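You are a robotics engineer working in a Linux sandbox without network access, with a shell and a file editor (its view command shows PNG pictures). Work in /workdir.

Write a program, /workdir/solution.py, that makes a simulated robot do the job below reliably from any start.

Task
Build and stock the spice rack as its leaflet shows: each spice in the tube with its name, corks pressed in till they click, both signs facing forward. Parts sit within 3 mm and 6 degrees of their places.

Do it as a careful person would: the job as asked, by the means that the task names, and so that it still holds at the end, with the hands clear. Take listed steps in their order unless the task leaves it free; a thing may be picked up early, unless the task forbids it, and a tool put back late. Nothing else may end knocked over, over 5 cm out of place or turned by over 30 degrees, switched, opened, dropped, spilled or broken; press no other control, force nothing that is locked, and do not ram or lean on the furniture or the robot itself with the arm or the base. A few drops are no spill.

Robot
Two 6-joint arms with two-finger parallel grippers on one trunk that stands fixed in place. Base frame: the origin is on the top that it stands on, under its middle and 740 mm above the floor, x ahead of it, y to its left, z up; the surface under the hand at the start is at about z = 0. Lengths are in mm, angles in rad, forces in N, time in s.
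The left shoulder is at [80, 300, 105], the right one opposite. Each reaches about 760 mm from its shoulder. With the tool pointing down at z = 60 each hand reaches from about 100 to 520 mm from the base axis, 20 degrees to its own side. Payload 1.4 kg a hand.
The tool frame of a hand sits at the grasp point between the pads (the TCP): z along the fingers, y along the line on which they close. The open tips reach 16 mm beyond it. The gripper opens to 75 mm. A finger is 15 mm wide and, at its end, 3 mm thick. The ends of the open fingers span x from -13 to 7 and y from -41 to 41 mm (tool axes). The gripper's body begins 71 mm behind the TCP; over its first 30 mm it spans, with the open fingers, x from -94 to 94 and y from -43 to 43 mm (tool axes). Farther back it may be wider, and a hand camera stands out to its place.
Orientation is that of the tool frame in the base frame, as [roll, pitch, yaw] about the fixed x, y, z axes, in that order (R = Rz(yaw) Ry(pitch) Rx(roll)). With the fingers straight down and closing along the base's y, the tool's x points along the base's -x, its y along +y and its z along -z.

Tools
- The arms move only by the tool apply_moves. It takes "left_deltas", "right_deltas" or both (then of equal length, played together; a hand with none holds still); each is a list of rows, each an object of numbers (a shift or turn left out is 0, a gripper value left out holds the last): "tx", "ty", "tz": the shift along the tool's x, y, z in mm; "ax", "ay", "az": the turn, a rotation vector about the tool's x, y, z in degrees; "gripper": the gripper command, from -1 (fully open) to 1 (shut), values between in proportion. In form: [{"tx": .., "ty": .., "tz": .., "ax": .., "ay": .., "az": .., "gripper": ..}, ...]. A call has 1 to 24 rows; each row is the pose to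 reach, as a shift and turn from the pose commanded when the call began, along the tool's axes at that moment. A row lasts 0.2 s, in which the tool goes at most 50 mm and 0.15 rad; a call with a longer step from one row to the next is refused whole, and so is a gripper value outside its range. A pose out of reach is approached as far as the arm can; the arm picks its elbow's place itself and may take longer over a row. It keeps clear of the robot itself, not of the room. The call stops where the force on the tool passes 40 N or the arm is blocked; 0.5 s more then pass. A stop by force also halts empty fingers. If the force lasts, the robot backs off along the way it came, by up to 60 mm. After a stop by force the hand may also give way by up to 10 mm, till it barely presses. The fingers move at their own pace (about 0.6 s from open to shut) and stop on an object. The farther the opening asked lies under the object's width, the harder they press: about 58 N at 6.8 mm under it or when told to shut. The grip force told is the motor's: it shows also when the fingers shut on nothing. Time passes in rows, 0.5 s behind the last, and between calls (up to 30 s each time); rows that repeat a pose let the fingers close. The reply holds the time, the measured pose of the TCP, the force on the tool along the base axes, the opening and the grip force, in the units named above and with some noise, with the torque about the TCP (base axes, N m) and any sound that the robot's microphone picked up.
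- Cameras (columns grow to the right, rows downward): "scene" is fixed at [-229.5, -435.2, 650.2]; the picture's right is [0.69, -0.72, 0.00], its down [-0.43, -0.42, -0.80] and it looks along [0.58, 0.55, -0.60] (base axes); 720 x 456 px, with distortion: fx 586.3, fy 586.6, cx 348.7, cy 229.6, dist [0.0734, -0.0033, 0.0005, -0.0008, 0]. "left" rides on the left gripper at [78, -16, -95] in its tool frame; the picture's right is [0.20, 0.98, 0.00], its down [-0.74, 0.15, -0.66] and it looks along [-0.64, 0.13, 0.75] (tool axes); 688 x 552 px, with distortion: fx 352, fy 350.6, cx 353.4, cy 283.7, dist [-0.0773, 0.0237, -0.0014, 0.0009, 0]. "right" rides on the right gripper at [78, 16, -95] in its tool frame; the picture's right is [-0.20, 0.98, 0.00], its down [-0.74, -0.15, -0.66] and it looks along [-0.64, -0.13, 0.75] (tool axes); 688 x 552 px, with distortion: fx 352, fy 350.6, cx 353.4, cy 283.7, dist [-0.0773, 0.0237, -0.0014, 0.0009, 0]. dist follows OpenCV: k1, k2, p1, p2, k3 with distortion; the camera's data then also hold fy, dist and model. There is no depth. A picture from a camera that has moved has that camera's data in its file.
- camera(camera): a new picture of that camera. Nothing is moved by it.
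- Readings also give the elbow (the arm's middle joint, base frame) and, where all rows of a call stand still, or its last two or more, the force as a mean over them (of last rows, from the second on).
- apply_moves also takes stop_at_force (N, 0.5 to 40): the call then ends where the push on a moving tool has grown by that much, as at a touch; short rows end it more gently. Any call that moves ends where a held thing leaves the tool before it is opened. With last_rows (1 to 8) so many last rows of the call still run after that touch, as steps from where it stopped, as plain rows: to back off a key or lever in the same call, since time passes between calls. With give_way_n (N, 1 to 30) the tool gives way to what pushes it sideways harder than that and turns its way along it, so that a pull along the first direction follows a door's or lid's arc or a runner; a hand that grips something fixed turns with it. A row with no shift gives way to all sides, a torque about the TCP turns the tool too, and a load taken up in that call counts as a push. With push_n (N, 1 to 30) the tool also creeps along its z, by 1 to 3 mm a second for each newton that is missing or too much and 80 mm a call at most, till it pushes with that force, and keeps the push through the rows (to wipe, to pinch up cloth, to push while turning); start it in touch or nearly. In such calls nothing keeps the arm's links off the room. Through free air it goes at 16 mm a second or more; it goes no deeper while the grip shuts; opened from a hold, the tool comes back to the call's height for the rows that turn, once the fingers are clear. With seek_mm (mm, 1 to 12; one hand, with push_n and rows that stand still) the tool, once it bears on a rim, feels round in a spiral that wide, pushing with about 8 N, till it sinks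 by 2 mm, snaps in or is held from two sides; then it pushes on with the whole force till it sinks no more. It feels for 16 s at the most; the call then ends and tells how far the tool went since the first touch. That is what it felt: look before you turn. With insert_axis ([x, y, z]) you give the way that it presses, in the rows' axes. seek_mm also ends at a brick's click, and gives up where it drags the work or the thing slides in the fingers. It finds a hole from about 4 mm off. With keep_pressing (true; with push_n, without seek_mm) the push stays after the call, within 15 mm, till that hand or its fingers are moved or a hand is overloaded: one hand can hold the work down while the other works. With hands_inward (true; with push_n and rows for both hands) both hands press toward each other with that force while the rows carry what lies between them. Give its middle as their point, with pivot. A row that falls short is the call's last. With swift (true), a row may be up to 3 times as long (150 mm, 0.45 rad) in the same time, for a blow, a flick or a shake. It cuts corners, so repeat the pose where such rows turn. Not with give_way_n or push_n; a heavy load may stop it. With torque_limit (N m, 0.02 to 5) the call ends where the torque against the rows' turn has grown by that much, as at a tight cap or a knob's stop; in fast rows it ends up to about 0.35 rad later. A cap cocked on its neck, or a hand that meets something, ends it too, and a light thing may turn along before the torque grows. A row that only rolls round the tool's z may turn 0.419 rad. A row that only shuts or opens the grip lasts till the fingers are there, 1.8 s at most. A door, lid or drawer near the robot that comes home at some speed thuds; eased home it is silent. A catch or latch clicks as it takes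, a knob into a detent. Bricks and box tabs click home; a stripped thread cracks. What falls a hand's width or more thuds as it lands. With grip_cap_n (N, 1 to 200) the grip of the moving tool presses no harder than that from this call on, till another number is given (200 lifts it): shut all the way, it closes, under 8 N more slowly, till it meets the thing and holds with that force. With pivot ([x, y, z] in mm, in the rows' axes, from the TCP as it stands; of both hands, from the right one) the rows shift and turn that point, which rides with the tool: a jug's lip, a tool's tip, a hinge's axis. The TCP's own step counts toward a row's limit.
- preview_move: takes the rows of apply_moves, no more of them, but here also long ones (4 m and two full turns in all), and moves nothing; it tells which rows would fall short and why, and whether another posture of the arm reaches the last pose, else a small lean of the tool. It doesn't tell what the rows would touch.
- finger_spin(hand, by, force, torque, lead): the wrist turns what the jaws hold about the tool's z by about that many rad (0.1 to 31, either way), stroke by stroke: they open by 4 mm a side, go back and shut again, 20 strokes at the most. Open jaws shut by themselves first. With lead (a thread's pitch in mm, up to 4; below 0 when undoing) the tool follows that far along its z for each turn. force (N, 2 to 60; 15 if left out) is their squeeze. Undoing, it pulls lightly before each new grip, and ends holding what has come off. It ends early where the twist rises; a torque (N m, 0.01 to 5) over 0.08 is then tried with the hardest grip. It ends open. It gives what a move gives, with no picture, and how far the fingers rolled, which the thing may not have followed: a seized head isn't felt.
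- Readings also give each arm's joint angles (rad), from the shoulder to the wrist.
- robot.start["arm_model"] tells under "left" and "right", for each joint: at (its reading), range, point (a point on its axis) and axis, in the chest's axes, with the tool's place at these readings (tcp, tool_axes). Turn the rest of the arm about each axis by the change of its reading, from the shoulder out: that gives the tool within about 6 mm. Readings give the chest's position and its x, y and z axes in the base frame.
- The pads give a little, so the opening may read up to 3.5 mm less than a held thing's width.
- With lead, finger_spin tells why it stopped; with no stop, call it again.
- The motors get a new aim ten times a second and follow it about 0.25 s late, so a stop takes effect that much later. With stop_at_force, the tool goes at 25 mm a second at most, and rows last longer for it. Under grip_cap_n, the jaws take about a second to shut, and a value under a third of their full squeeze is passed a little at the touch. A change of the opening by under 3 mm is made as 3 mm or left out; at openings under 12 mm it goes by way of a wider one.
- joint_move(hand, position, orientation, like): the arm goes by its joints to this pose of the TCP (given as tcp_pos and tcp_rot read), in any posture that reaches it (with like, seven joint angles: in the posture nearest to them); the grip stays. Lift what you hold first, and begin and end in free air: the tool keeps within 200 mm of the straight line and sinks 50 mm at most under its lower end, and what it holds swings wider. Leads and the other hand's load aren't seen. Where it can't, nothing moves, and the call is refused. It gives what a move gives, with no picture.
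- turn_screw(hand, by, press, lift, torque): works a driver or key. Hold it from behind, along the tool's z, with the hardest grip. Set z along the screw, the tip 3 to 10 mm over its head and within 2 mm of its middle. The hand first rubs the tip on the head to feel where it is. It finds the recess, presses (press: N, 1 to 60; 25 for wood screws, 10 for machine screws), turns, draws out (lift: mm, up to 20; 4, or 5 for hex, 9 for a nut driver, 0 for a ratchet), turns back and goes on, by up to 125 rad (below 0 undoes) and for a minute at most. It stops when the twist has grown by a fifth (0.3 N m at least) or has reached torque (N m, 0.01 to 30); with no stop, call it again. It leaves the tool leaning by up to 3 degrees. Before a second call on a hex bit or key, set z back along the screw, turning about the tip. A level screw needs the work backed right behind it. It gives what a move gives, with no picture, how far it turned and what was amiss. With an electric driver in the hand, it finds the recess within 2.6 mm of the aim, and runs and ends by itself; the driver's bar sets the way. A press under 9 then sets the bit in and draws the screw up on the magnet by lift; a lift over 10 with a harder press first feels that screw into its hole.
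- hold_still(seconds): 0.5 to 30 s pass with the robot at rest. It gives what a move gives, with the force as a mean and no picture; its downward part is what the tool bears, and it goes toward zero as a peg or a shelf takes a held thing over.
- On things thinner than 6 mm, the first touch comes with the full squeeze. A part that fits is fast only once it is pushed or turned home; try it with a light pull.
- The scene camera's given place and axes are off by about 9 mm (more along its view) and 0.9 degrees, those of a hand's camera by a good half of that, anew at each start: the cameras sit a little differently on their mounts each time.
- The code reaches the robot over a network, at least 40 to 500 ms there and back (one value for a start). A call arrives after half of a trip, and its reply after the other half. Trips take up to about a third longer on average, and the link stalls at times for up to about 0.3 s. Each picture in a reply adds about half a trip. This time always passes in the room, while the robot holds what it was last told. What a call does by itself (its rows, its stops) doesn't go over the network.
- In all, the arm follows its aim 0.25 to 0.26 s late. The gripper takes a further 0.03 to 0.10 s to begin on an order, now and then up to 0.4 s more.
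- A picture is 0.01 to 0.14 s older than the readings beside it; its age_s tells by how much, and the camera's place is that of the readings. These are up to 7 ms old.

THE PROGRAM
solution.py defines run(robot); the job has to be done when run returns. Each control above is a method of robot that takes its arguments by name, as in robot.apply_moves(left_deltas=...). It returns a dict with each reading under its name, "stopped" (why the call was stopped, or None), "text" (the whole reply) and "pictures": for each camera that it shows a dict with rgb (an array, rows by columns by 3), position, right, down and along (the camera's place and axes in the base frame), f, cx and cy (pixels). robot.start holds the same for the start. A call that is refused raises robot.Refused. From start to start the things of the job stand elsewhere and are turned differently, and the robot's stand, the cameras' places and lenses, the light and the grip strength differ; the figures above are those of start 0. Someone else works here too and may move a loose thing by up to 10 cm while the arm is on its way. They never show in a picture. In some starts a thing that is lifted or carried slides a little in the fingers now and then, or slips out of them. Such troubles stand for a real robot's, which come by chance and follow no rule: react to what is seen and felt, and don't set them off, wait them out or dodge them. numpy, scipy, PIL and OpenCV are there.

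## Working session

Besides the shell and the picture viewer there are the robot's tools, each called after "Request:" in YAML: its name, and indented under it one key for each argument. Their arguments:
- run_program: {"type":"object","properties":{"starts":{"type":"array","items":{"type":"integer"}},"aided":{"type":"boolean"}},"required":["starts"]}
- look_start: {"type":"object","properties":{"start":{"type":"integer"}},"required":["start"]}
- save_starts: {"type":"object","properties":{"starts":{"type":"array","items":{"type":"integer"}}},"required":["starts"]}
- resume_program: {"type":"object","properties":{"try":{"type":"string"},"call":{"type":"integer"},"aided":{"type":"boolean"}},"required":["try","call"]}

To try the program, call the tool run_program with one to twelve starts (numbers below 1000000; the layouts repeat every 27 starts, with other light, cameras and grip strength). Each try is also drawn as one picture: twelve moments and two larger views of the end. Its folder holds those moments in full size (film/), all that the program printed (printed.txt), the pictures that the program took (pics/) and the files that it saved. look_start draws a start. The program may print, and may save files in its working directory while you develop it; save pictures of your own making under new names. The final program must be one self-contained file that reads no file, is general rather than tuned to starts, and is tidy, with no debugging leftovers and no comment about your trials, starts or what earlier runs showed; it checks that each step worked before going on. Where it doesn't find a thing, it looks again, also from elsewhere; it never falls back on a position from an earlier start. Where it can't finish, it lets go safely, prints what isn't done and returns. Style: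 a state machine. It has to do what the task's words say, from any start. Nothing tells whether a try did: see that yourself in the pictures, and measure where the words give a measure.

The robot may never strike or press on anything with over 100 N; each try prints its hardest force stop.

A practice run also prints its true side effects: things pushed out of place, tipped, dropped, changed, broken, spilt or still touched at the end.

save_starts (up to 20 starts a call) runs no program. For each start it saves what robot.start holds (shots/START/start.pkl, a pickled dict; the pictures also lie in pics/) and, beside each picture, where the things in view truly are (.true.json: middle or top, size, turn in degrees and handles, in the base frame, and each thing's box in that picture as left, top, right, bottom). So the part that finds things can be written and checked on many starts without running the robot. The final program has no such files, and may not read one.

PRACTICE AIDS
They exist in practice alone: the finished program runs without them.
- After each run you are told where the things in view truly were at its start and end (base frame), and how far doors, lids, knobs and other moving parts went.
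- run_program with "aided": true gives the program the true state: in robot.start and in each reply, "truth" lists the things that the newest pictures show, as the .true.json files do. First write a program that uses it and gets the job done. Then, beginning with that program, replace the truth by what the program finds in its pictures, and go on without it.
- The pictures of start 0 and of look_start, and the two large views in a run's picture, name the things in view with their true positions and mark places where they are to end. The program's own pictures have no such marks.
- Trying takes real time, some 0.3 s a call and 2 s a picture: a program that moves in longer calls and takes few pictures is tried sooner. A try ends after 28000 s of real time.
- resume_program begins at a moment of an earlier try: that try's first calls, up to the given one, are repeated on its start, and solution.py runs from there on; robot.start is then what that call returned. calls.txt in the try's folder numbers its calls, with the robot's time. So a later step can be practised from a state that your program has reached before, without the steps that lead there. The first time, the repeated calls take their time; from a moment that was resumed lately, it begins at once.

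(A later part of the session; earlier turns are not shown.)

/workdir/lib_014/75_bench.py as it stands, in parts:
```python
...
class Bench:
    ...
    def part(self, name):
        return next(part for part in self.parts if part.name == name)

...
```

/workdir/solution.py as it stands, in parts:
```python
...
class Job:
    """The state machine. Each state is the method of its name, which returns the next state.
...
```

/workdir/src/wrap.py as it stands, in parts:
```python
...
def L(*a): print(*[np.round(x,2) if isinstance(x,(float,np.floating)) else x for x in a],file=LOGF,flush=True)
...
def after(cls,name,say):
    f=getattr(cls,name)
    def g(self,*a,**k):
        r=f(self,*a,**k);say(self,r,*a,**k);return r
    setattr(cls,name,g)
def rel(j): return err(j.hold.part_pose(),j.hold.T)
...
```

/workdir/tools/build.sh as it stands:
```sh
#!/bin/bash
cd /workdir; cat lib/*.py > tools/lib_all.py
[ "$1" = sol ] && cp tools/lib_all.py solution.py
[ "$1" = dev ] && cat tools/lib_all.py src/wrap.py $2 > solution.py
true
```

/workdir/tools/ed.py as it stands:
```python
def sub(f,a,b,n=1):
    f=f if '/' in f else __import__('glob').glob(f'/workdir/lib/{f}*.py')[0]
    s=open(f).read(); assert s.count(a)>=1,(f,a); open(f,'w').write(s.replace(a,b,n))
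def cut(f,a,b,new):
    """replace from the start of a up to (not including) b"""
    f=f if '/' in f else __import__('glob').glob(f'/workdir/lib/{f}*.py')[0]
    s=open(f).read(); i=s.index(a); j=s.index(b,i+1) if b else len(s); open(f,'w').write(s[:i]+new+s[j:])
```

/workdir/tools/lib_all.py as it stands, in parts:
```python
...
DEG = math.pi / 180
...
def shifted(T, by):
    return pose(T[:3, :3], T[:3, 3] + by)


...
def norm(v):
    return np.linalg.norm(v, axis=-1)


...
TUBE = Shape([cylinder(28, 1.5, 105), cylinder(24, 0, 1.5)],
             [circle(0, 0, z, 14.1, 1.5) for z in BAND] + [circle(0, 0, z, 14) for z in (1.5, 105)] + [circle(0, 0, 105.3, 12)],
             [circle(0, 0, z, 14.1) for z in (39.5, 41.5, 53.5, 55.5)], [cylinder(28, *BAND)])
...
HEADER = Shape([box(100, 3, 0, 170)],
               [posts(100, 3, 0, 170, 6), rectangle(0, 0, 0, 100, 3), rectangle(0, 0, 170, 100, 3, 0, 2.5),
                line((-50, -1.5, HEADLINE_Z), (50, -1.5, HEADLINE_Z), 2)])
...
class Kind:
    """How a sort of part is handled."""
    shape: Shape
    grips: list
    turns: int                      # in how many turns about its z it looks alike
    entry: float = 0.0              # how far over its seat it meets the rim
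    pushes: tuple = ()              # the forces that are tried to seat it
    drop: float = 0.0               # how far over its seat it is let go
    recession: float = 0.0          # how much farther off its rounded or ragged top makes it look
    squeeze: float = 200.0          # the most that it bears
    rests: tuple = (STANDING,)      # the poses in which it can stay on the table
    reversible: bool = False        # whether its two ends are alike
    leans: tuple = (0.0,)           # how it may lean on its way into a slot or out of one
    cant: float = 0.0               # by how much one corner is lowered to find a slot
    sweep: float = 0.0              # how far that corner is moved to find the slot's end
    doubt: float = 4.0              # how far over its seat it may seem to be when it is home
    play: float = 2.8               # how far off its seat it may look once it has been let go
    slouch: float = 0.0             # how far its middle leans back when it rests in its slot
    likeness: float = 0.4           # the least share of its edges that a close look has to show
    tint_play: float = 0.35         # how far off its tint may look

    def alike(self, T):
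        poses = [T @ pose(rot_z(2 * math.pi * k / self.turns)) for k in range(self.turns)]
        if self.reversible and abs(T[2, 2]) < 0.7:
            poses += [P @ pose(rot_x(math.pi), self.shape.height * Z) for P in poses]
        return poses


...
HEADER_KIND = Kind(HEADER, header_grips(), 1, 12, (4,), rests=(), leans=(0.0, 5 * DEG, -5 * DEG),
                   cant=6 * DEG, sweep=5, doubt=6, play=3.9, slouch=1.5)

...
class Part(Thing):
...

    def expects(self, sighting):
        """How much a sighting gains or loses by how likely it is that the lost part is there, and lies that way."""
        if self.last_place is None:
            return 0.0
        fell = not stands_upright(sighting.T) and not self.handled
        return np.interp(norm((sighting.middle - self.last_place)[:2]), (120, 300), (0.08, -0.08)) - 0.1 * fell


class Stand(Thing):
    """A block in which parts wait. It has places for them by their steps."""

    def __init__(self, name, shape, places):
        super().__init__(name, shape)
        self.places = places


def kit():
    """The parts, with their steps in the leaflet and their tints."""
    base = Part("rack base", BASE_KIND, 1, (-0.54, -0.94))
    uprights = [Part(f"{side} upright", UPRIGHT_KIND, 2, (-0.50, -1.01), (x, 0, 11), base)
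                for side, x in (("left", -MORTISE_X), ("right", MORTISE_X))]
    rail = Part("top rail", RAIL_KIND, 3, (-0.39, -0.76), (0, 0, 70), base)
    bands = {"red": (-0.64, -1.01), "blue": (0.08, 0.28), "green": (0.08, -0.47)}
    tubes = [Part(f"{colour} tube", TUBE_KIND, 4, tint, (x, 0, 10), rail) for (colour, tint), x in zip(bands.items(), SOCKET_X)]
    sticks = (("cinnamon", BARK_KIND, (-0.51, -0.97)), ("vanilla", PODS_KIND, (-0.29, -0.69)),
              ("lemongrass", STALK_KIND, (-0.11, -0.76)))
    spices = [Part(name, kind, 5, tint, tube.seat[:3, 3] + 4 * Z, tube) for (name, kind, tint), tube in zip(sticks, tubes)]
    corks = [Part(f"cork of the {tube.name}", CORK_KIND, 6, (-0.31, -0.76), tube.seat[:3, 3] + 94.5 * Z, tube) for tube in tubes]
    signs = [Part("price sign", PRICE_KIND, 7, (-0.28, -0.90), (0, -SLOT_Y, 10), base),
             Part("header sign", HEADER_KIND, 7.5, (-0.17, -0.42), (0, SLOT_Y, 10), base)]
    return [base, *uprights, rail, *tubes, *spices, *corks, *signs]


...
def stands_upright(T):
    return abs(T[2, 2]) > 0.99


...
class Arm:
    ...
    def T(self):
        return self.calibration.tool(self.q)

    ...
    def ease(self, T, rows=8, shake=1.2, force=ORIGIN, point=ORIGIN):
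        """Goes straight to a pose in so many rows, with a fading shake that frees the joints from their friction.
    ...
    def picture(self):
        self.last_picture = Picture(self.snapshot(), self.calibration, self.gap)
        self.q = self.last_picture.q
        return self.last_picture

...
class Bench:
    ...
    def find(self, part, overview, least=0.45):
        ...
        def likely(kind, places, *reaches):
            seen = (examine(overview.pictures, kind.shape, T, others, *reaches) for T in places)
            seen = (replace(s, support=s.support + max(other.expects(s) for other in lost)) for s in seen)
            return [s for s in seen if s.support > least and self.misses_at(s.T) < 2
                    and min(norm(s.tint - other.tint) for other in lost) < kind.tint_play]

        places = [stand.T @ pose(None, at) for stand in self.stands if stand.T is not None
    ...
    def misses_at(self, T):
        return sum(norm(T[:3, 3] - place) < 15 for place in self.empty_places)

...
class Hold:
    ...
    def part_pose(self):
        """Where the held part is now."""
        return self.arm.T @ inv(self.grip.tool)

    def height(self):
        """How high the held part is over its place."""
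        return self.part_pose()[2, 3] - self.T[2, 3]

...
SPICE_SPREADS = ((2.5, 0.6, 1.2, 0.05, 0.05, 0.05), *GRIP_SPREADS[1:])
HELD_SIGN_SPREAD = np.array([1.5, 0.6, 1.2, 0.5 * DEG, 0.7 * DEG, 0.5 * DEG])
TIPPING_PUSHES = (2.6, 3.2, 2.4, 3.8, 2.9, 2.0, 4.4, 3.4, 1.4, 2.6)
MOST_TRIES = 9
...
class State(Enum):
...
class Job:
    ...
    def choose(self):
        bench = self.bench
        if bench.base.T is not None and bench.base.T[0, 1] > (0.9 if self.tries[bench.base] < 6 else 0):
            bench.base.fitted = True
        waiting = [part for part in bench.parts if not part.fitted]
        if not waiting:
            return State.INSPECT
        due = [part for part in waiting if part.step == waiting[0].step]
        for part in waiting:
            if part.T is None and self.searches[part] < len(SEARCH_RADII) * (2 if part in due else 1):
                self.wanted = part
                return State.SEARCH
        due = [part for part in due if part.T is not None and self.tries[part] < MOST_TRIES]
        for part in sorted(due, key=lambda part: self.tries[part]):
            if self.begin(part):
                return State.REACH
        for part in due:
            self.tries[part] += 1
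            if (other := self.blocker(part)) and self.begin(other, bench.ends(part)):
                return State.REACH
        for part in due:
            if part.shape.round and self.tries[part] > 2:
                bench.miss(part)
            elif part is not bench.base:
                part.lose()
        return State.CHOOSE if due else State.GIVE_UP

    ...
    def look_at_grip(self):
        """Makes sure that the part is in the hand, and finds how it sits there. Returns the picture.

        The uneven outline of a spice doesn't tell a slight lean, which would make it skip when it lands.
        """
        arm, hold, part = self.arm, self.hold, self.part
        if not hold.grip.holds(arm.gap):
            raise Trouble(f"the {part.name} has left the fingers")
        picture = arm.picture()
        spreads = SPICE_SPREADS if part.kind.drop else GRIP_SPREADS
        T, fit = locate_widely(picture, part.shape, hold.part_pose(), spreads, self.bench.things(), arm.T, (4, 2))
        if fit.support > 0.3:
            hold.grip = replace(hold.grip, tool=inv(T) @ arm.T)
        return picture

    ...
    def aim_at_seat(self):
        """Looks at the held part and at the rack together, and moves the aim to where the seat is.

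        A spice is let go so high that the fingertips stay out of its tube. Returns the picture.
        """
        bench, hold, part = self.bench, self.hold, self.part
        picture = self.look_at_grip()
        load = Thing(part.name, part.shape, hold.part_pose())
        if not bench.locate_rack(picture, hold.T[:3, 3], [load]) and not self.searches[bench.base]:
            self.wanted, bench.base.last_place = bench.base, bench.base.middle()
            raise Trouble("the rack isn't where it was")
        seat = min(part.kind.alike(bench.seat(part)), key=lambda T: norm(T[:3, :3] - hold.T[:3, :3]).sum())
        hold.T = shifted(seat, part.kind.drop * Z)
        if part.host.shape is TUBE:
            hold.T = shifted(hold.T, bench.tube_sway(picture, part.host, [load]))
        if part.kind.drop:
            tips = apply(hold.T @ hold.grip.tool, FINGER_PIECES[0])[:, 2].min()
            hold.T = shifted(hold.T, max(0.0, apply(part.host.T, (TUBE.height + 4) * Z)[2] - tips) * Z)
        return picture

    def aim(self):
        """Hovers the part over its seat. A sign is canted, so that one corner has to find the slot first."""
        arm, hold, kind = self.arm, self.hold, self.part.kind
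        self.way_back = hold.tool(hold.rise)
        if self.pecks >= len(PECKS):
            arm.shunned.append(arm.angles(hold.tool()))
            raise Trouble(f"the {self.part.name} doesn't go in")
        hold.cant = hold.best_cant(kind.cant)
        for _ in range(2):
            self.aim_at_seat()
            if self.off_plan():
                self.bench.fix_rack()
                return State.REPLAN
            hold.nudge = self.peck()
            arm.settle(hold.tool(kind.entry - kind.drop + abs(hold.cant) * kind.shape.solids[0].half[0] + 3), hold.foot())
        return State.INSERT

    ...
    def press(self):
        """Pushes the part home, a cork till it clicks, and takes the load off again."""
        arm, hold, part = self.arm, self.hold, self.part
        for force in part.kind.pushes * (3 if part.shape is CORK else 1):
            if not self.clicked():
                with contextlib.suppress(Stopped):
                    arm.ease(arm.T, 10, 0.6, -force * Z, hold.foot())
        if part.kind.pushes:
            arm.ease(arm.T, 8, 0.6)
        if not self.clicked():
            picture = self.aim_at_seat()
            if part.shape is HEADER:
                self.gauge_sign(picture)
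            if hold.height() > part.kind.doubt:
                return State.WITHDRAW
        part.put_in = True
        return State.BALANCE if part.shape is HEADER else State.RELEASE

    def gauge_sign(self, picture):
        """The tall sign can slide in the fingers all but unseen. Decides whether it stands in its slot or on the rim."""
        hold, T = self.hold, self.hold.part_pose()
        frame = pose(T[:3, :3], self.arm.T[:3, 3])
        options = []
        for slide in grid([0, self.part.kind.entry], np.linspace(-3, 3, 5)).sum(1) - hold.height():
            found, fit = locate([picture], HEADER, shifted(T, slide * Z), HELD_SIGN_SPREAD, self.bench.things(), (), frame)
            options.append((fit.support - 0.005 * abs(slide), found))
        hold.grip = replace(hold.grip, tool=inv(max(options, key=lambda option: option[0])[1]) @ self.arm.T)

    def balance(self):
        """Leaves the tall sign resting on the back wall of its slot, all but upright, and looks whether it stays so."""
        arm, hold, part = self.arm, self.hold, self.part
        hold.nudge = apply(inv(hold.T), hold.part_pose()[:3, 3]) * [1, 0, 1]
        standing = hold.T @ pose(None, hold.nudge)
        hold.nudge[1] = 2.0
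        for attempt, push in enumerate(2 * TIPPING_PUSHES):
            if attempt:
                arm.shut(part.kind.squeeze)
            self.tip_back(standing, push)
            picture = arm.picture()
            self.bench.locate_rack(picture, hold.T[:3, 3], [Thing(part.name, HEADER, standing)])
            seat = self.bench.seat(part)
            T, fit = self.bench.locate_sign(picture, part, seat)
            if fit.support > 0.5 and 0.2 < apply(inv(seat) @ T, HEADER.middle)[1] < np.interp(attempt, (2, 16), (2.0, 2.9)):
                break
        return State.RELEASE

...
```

```bash
cd /workdir && cp -r lib lib_040 && cat > /tmp/e1.py <<'E'
from ed import *
sub('90','''            picture = self.aim_at_seat()
            if part.shape is HEADER:
                self.gauge_sign(picture)
            if hold.height() > part.kind.doubt:
                return State.WITHDRAW
''','''            self.aim_at_seat()
            if not (self.caught() if part.shape is HEADER else hold.height() < part.kind.doubt):
                return State.WITHDRAW
''')
cut('90','    def gauge_sign(self, picture):','    def balance(self):','''    def caught(self):
        """Whether the foot of the tall sign is in its slot, so that it doesn't follow the hand forward and back.

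        Its height doesn't tell, for it can slide in the fingers all but unseen.
        """
        arm, hold = self.arm, self.hold
        down, across, feet = arm.T, hold.T[:3, 1], []
        for side in (-1, 1):
            arm.ease(shifted(down, 5 * Z + side * WIGGLE * across), 8, 0.6)
            self.look_at_grip()
            feet.append(hold.part_pose()[:3, 3] @ across)
        arm.ease(down, 8, 0.6)
        return feet[1] - feet[0] < WIGGLE

''')
sub('90','''HELD_SIGN_SPREAD = np.array([1.5, 0.6, 1.2, 0.5 * DEG, 0.7 * DEG, 0.5 * DEG])
''','''WIGGLE = 4.0
''')
sub('90','''        """Makes sure that the part is in the hand, and finds how it sits there. Returns the picture.''','''        """Makes sure that the part is in the hand, and finds how it sits there. Returns the picture.''')
sub('90','''        A spice is let go so high that the fingertips stay out of its tube. Returns the picture.
''','''        A spice is let go so high that the fingertips stay out of its tube.
''')
sub('90','''(TUBE.height + 4) * Z)[2] - tips) * Z)
        return picture
''','''(TUBE.height + 4) * Z)[2] - tips) * Z)
''')
sub('90','(2 if part in due else 1)','(4 if part in due else 1)')
sub('75','''            return [s for s in seen if s.support > least and self.misses_at(s.T) < 2
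                    and min(norm(s.tint - other.tint) for other in lost) < kind.tint_play]
''','''            return [s for s in seen if s.support > least and self.misses_at(s.T) < 2]
''')
cut('60','    def expects(self, sighting):','class Stand(Thing)','''    def expects(self, sighting):
        """How much a sighting gains or loses by how likely it is that the lost part looks so, is there and lies that way."""
        gain = min(0.0, self.kind.tint_play - norm(sighting.tint - self.tint))
        if self.last_place is None:
            return gain
        fell = not stands_upright(sighting.T) and not self.handled
        return gain + np.interp(norm((sighting.middle - self.last_place)[:2]), (120, 300), (0.08, -0.08)) - 0.1 * fell


''')
sub('60','CORK_KIND, 6, (-0.31, -0.76)','CORK_KIND, 6, (-0.29, -0.72)')
sub('60','sweep=5, doubt=6, play','sweep=5, play')
sub('60','# how far off its tint may look','# how far off its tint may look before that counts against it')
E
PYTHONPATH=tools python /tmp/e1.py; diff -r lib lib_040 | head -100; cat tools/ed.py; grep -h "sightings" runs/0{32,33,40}_*/trace.txt | python -c "
import sys,re,collections,numpy as np
D=collections.defaultdict(list)
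for l in sys.stdin:
    n=re.match(r'\s*sightings ([a-z ]+?) ?(\d|$)',l)[1]
    for m in re.finditer(r'(\d+)@(-?\d+),(-?\d+),(-?\d+)\((-?\d+),(-?\d+)\)',l): D[n.split()[0] if n.startswith('cork') else n].append([int(x) for x in m.groups()])
for k,v in D.items():
    v=np.array(v);print(k,len(v),'sup',np.percentile(v[:,0],[0,5,50]),'tint',v[:,4:].min(0),v[:,4:].max(0))
"
```

```text
diff -r lib/60_parts.py lib_040/60_parts.py
110c110
<     tint_play: float = 0.35         # how far off its tint may look before that counts against it
---
>     tint_play: float = 0.35         # how far off its tint may look
166c166
<                    cant=6 * DEG, sweep=5, play=3.9, slouch=1.5)
---
>                    cant=6 * DEG, sweep=5, doubt=6, play=3.9, slouch=1.5)
201,202c201
<         """How much a sighting gains or loses by how likely it is that the lost part looks so, is there and lies that way."""
<         gain = min(0.0, self.kind.tint_play - norm(sighting.tint - self.tint))
---
>         """How much a sighting gains or loses by how likely it is that the lost part is there, and lies that way."""
204c203
<             return gain
---
>             return 0.0
206c205
<         return gain + np.interp(norm((sighting.middle - self.last_place)[:2]), (120, 300), (0.08, -0.08)) - 0.1 * fell
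---
>         return np.interp(norm((sighting.middle - self.last_place)[:2]), (120, 300), (0.08, -0.08)) - 0.1 * fell
228c227
<     corks = [Part(f"cork of the {tube.name}", CORK_KIND, 6, (-0.29, -0.72), tube.seat[:3, 3] + 94.5 * Z, tube) for tube in tubes]
---
>     corks = [Part(f"cork of the {tube.name}", CORK_KIND, 6, (-0.31, -0.76), tube.seat[:3, 3] + 94.5 * Z, tube) for tube in tubes]
diff -r lib/75_bench.py lib_040/75_bench.py
193c193,194
<             return [s for s in seen if s.support > least and self.misses_at(s.T) < 2]
---
>             return [s for s in seen if s.support > least and self.misses_at(s.T) < 2
>                     and min(norm(s.tint - other.tint) for other in lost) < kind.tint_play]
diff -r lib/90_job.py lib_040/90_job.py
20c20
< WIGGLE = 4.0
---
> HELD_SIGN_SPREAD = np.array([1.5, 0.6, 1.2, 0.5 * DEG, 0.7 * DEG, 0.5 * DEG])
185c185
<             if part.T is None and self.searches[part] < len(SEARCH_RADII) * (4 if part in due else 1):
---
>             if part.T is None and self.searches[part] < len(SEARCH_RADII) * (2 if part in due else 1):
342c342
<         A spice is let go so high that the fingertips stay out of its tube.
---
>         A spice is let go so high that the fingertips stay out of its tube. Returns the picture.
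356a357
>         return picture
423,424c424,427
<             self.aim_at_seat()
<             if not (self.caught() if part.shape is HEADER else hold.height() < part.kind.doubt):
---
>             picture = self.aim_at_seat()
>             if part.shape is HEADER:
>                 self.gauge_sign(picture)
>             if hold.height() > part.kind.doubt:
429,441c432,440
<     def caught(self):
<         """Whether the foot of the tall sign is in its slot, so that it doesn't follow the hand forward and back.
< 
<         Its height doesn't tell, for it can slide in the fingers all but unseen.
<         """
<         arm, hold = self.arm, self.hold
<         down, across, feet = arm.T, hold.T[:3, 1], []
<         for side in (-1, 1):
<             arm.ease(shifted(down, 5 * Z + side * WIGGLE * across), 8, 0.6)
<             self.look_at_grip()
<             feet.append(hold.part_pose()[:3, 3] @ across)
<         arm.ease(down, 8, 0.6)
<         return feet[1] - feet[0] < WIGGLE
---
>     def gauge_sign(self, picture):
>         """The tall sign can slide in the fingers all but unseen. Decides whether it stands in its slot or on the rim."""
>         hold, T = self.hold, self.hold.part_pose()
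>         frame = pose(T[:3, :3], self.arm.T[:3, 3])
>         options = []
>         for slide in grid([0, self.part.kind.entry], np.linspace(-3, 3, 5)).sum(1) - hold.height():
>             found, fit = locate([picture], HEADER, shifted(T, slide * Z), HELD_SIGN_SPREAD, self.bench.things(), (), frame)
>             options.append((fit.support - 0.005 * abs(slide), found))
>         hold.grip = replace(hold.grip, tool=inv(max(options, key=lambda option: option[0])[1]) @ self.arm.T)
def sub(f,a,b,n=1):
    f=f if '/' in f else __import__('glob').glob(f'/workdir/lib/{f}*.py')[0]
    s=open(f).read(); assert s.count(a)>=1,(f,a); open(f,'w').write(s.replace(a,b,n))
def cut(f,a,b,new):
    """replace from the start of a up to (not including) b"""
    f=f if '/' in f else __import__('glob').glob(f'/workdir/lib/{f}*.py')[0]
    s=open(f).read(); i=s.index(a); j=s.index(b,i+1) if b else len(s); open(f,'w').write(s[:i]+new+s[j:])
top rail 40 sup [51.   56.95 75.5 ] tint [-48 -98] [-31 -59]
header sign 36 sup [68.   68.75 76.  ] tint [-25 -62] [ -7 -20]
left upright 68 sup [59.  60.7 69. ] tint [ -66 -125] [-38 -80]
price sign 34 sup [67.   70.65 77.5 ] tint [ -35 -103] [-18 -66]
cinnamon 102 sup [55. 57. 68.] tint [ -63 -116] [ -3 -52]
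red tube 102 sup [46. 56. 69.] tint [ -93 -137] [36 53]
cork 110 sup [35.   48.45 62.  ] tint [-37 -88] [-21 -57]
```

```bash
cd /workdir && cat >> src/wrap.py <<'E'
after(Job,'look_at_grip',lambda j,r:sys._getframe(2).f_code.co_name=='caught' and L('   wiggle',rel(j)))
after(Job,'caught',lambda j,r:L('   caught',r))
E
cat > src/rim.py <<'E'
_peck=Job.peck
def peck(self):
    n=_peck(self)
    s=int(os.getcwd().split('start')[-1])
    if self.part.shape is HEADER and not ST.get('rimmed') and s%3==0:
        n=n+[0,(5,-4)[s%2],0]
    return n
Job.peck=peck
after(Job,'caught',lambda j,r:ST.update(rimmed=True))
E
tools/build.sh dev src/rim.py; python -c "import ast;ast.parse(open('solution.py').read())"; awk 'length>130' lib/*.py
```

```text
(no output)
```

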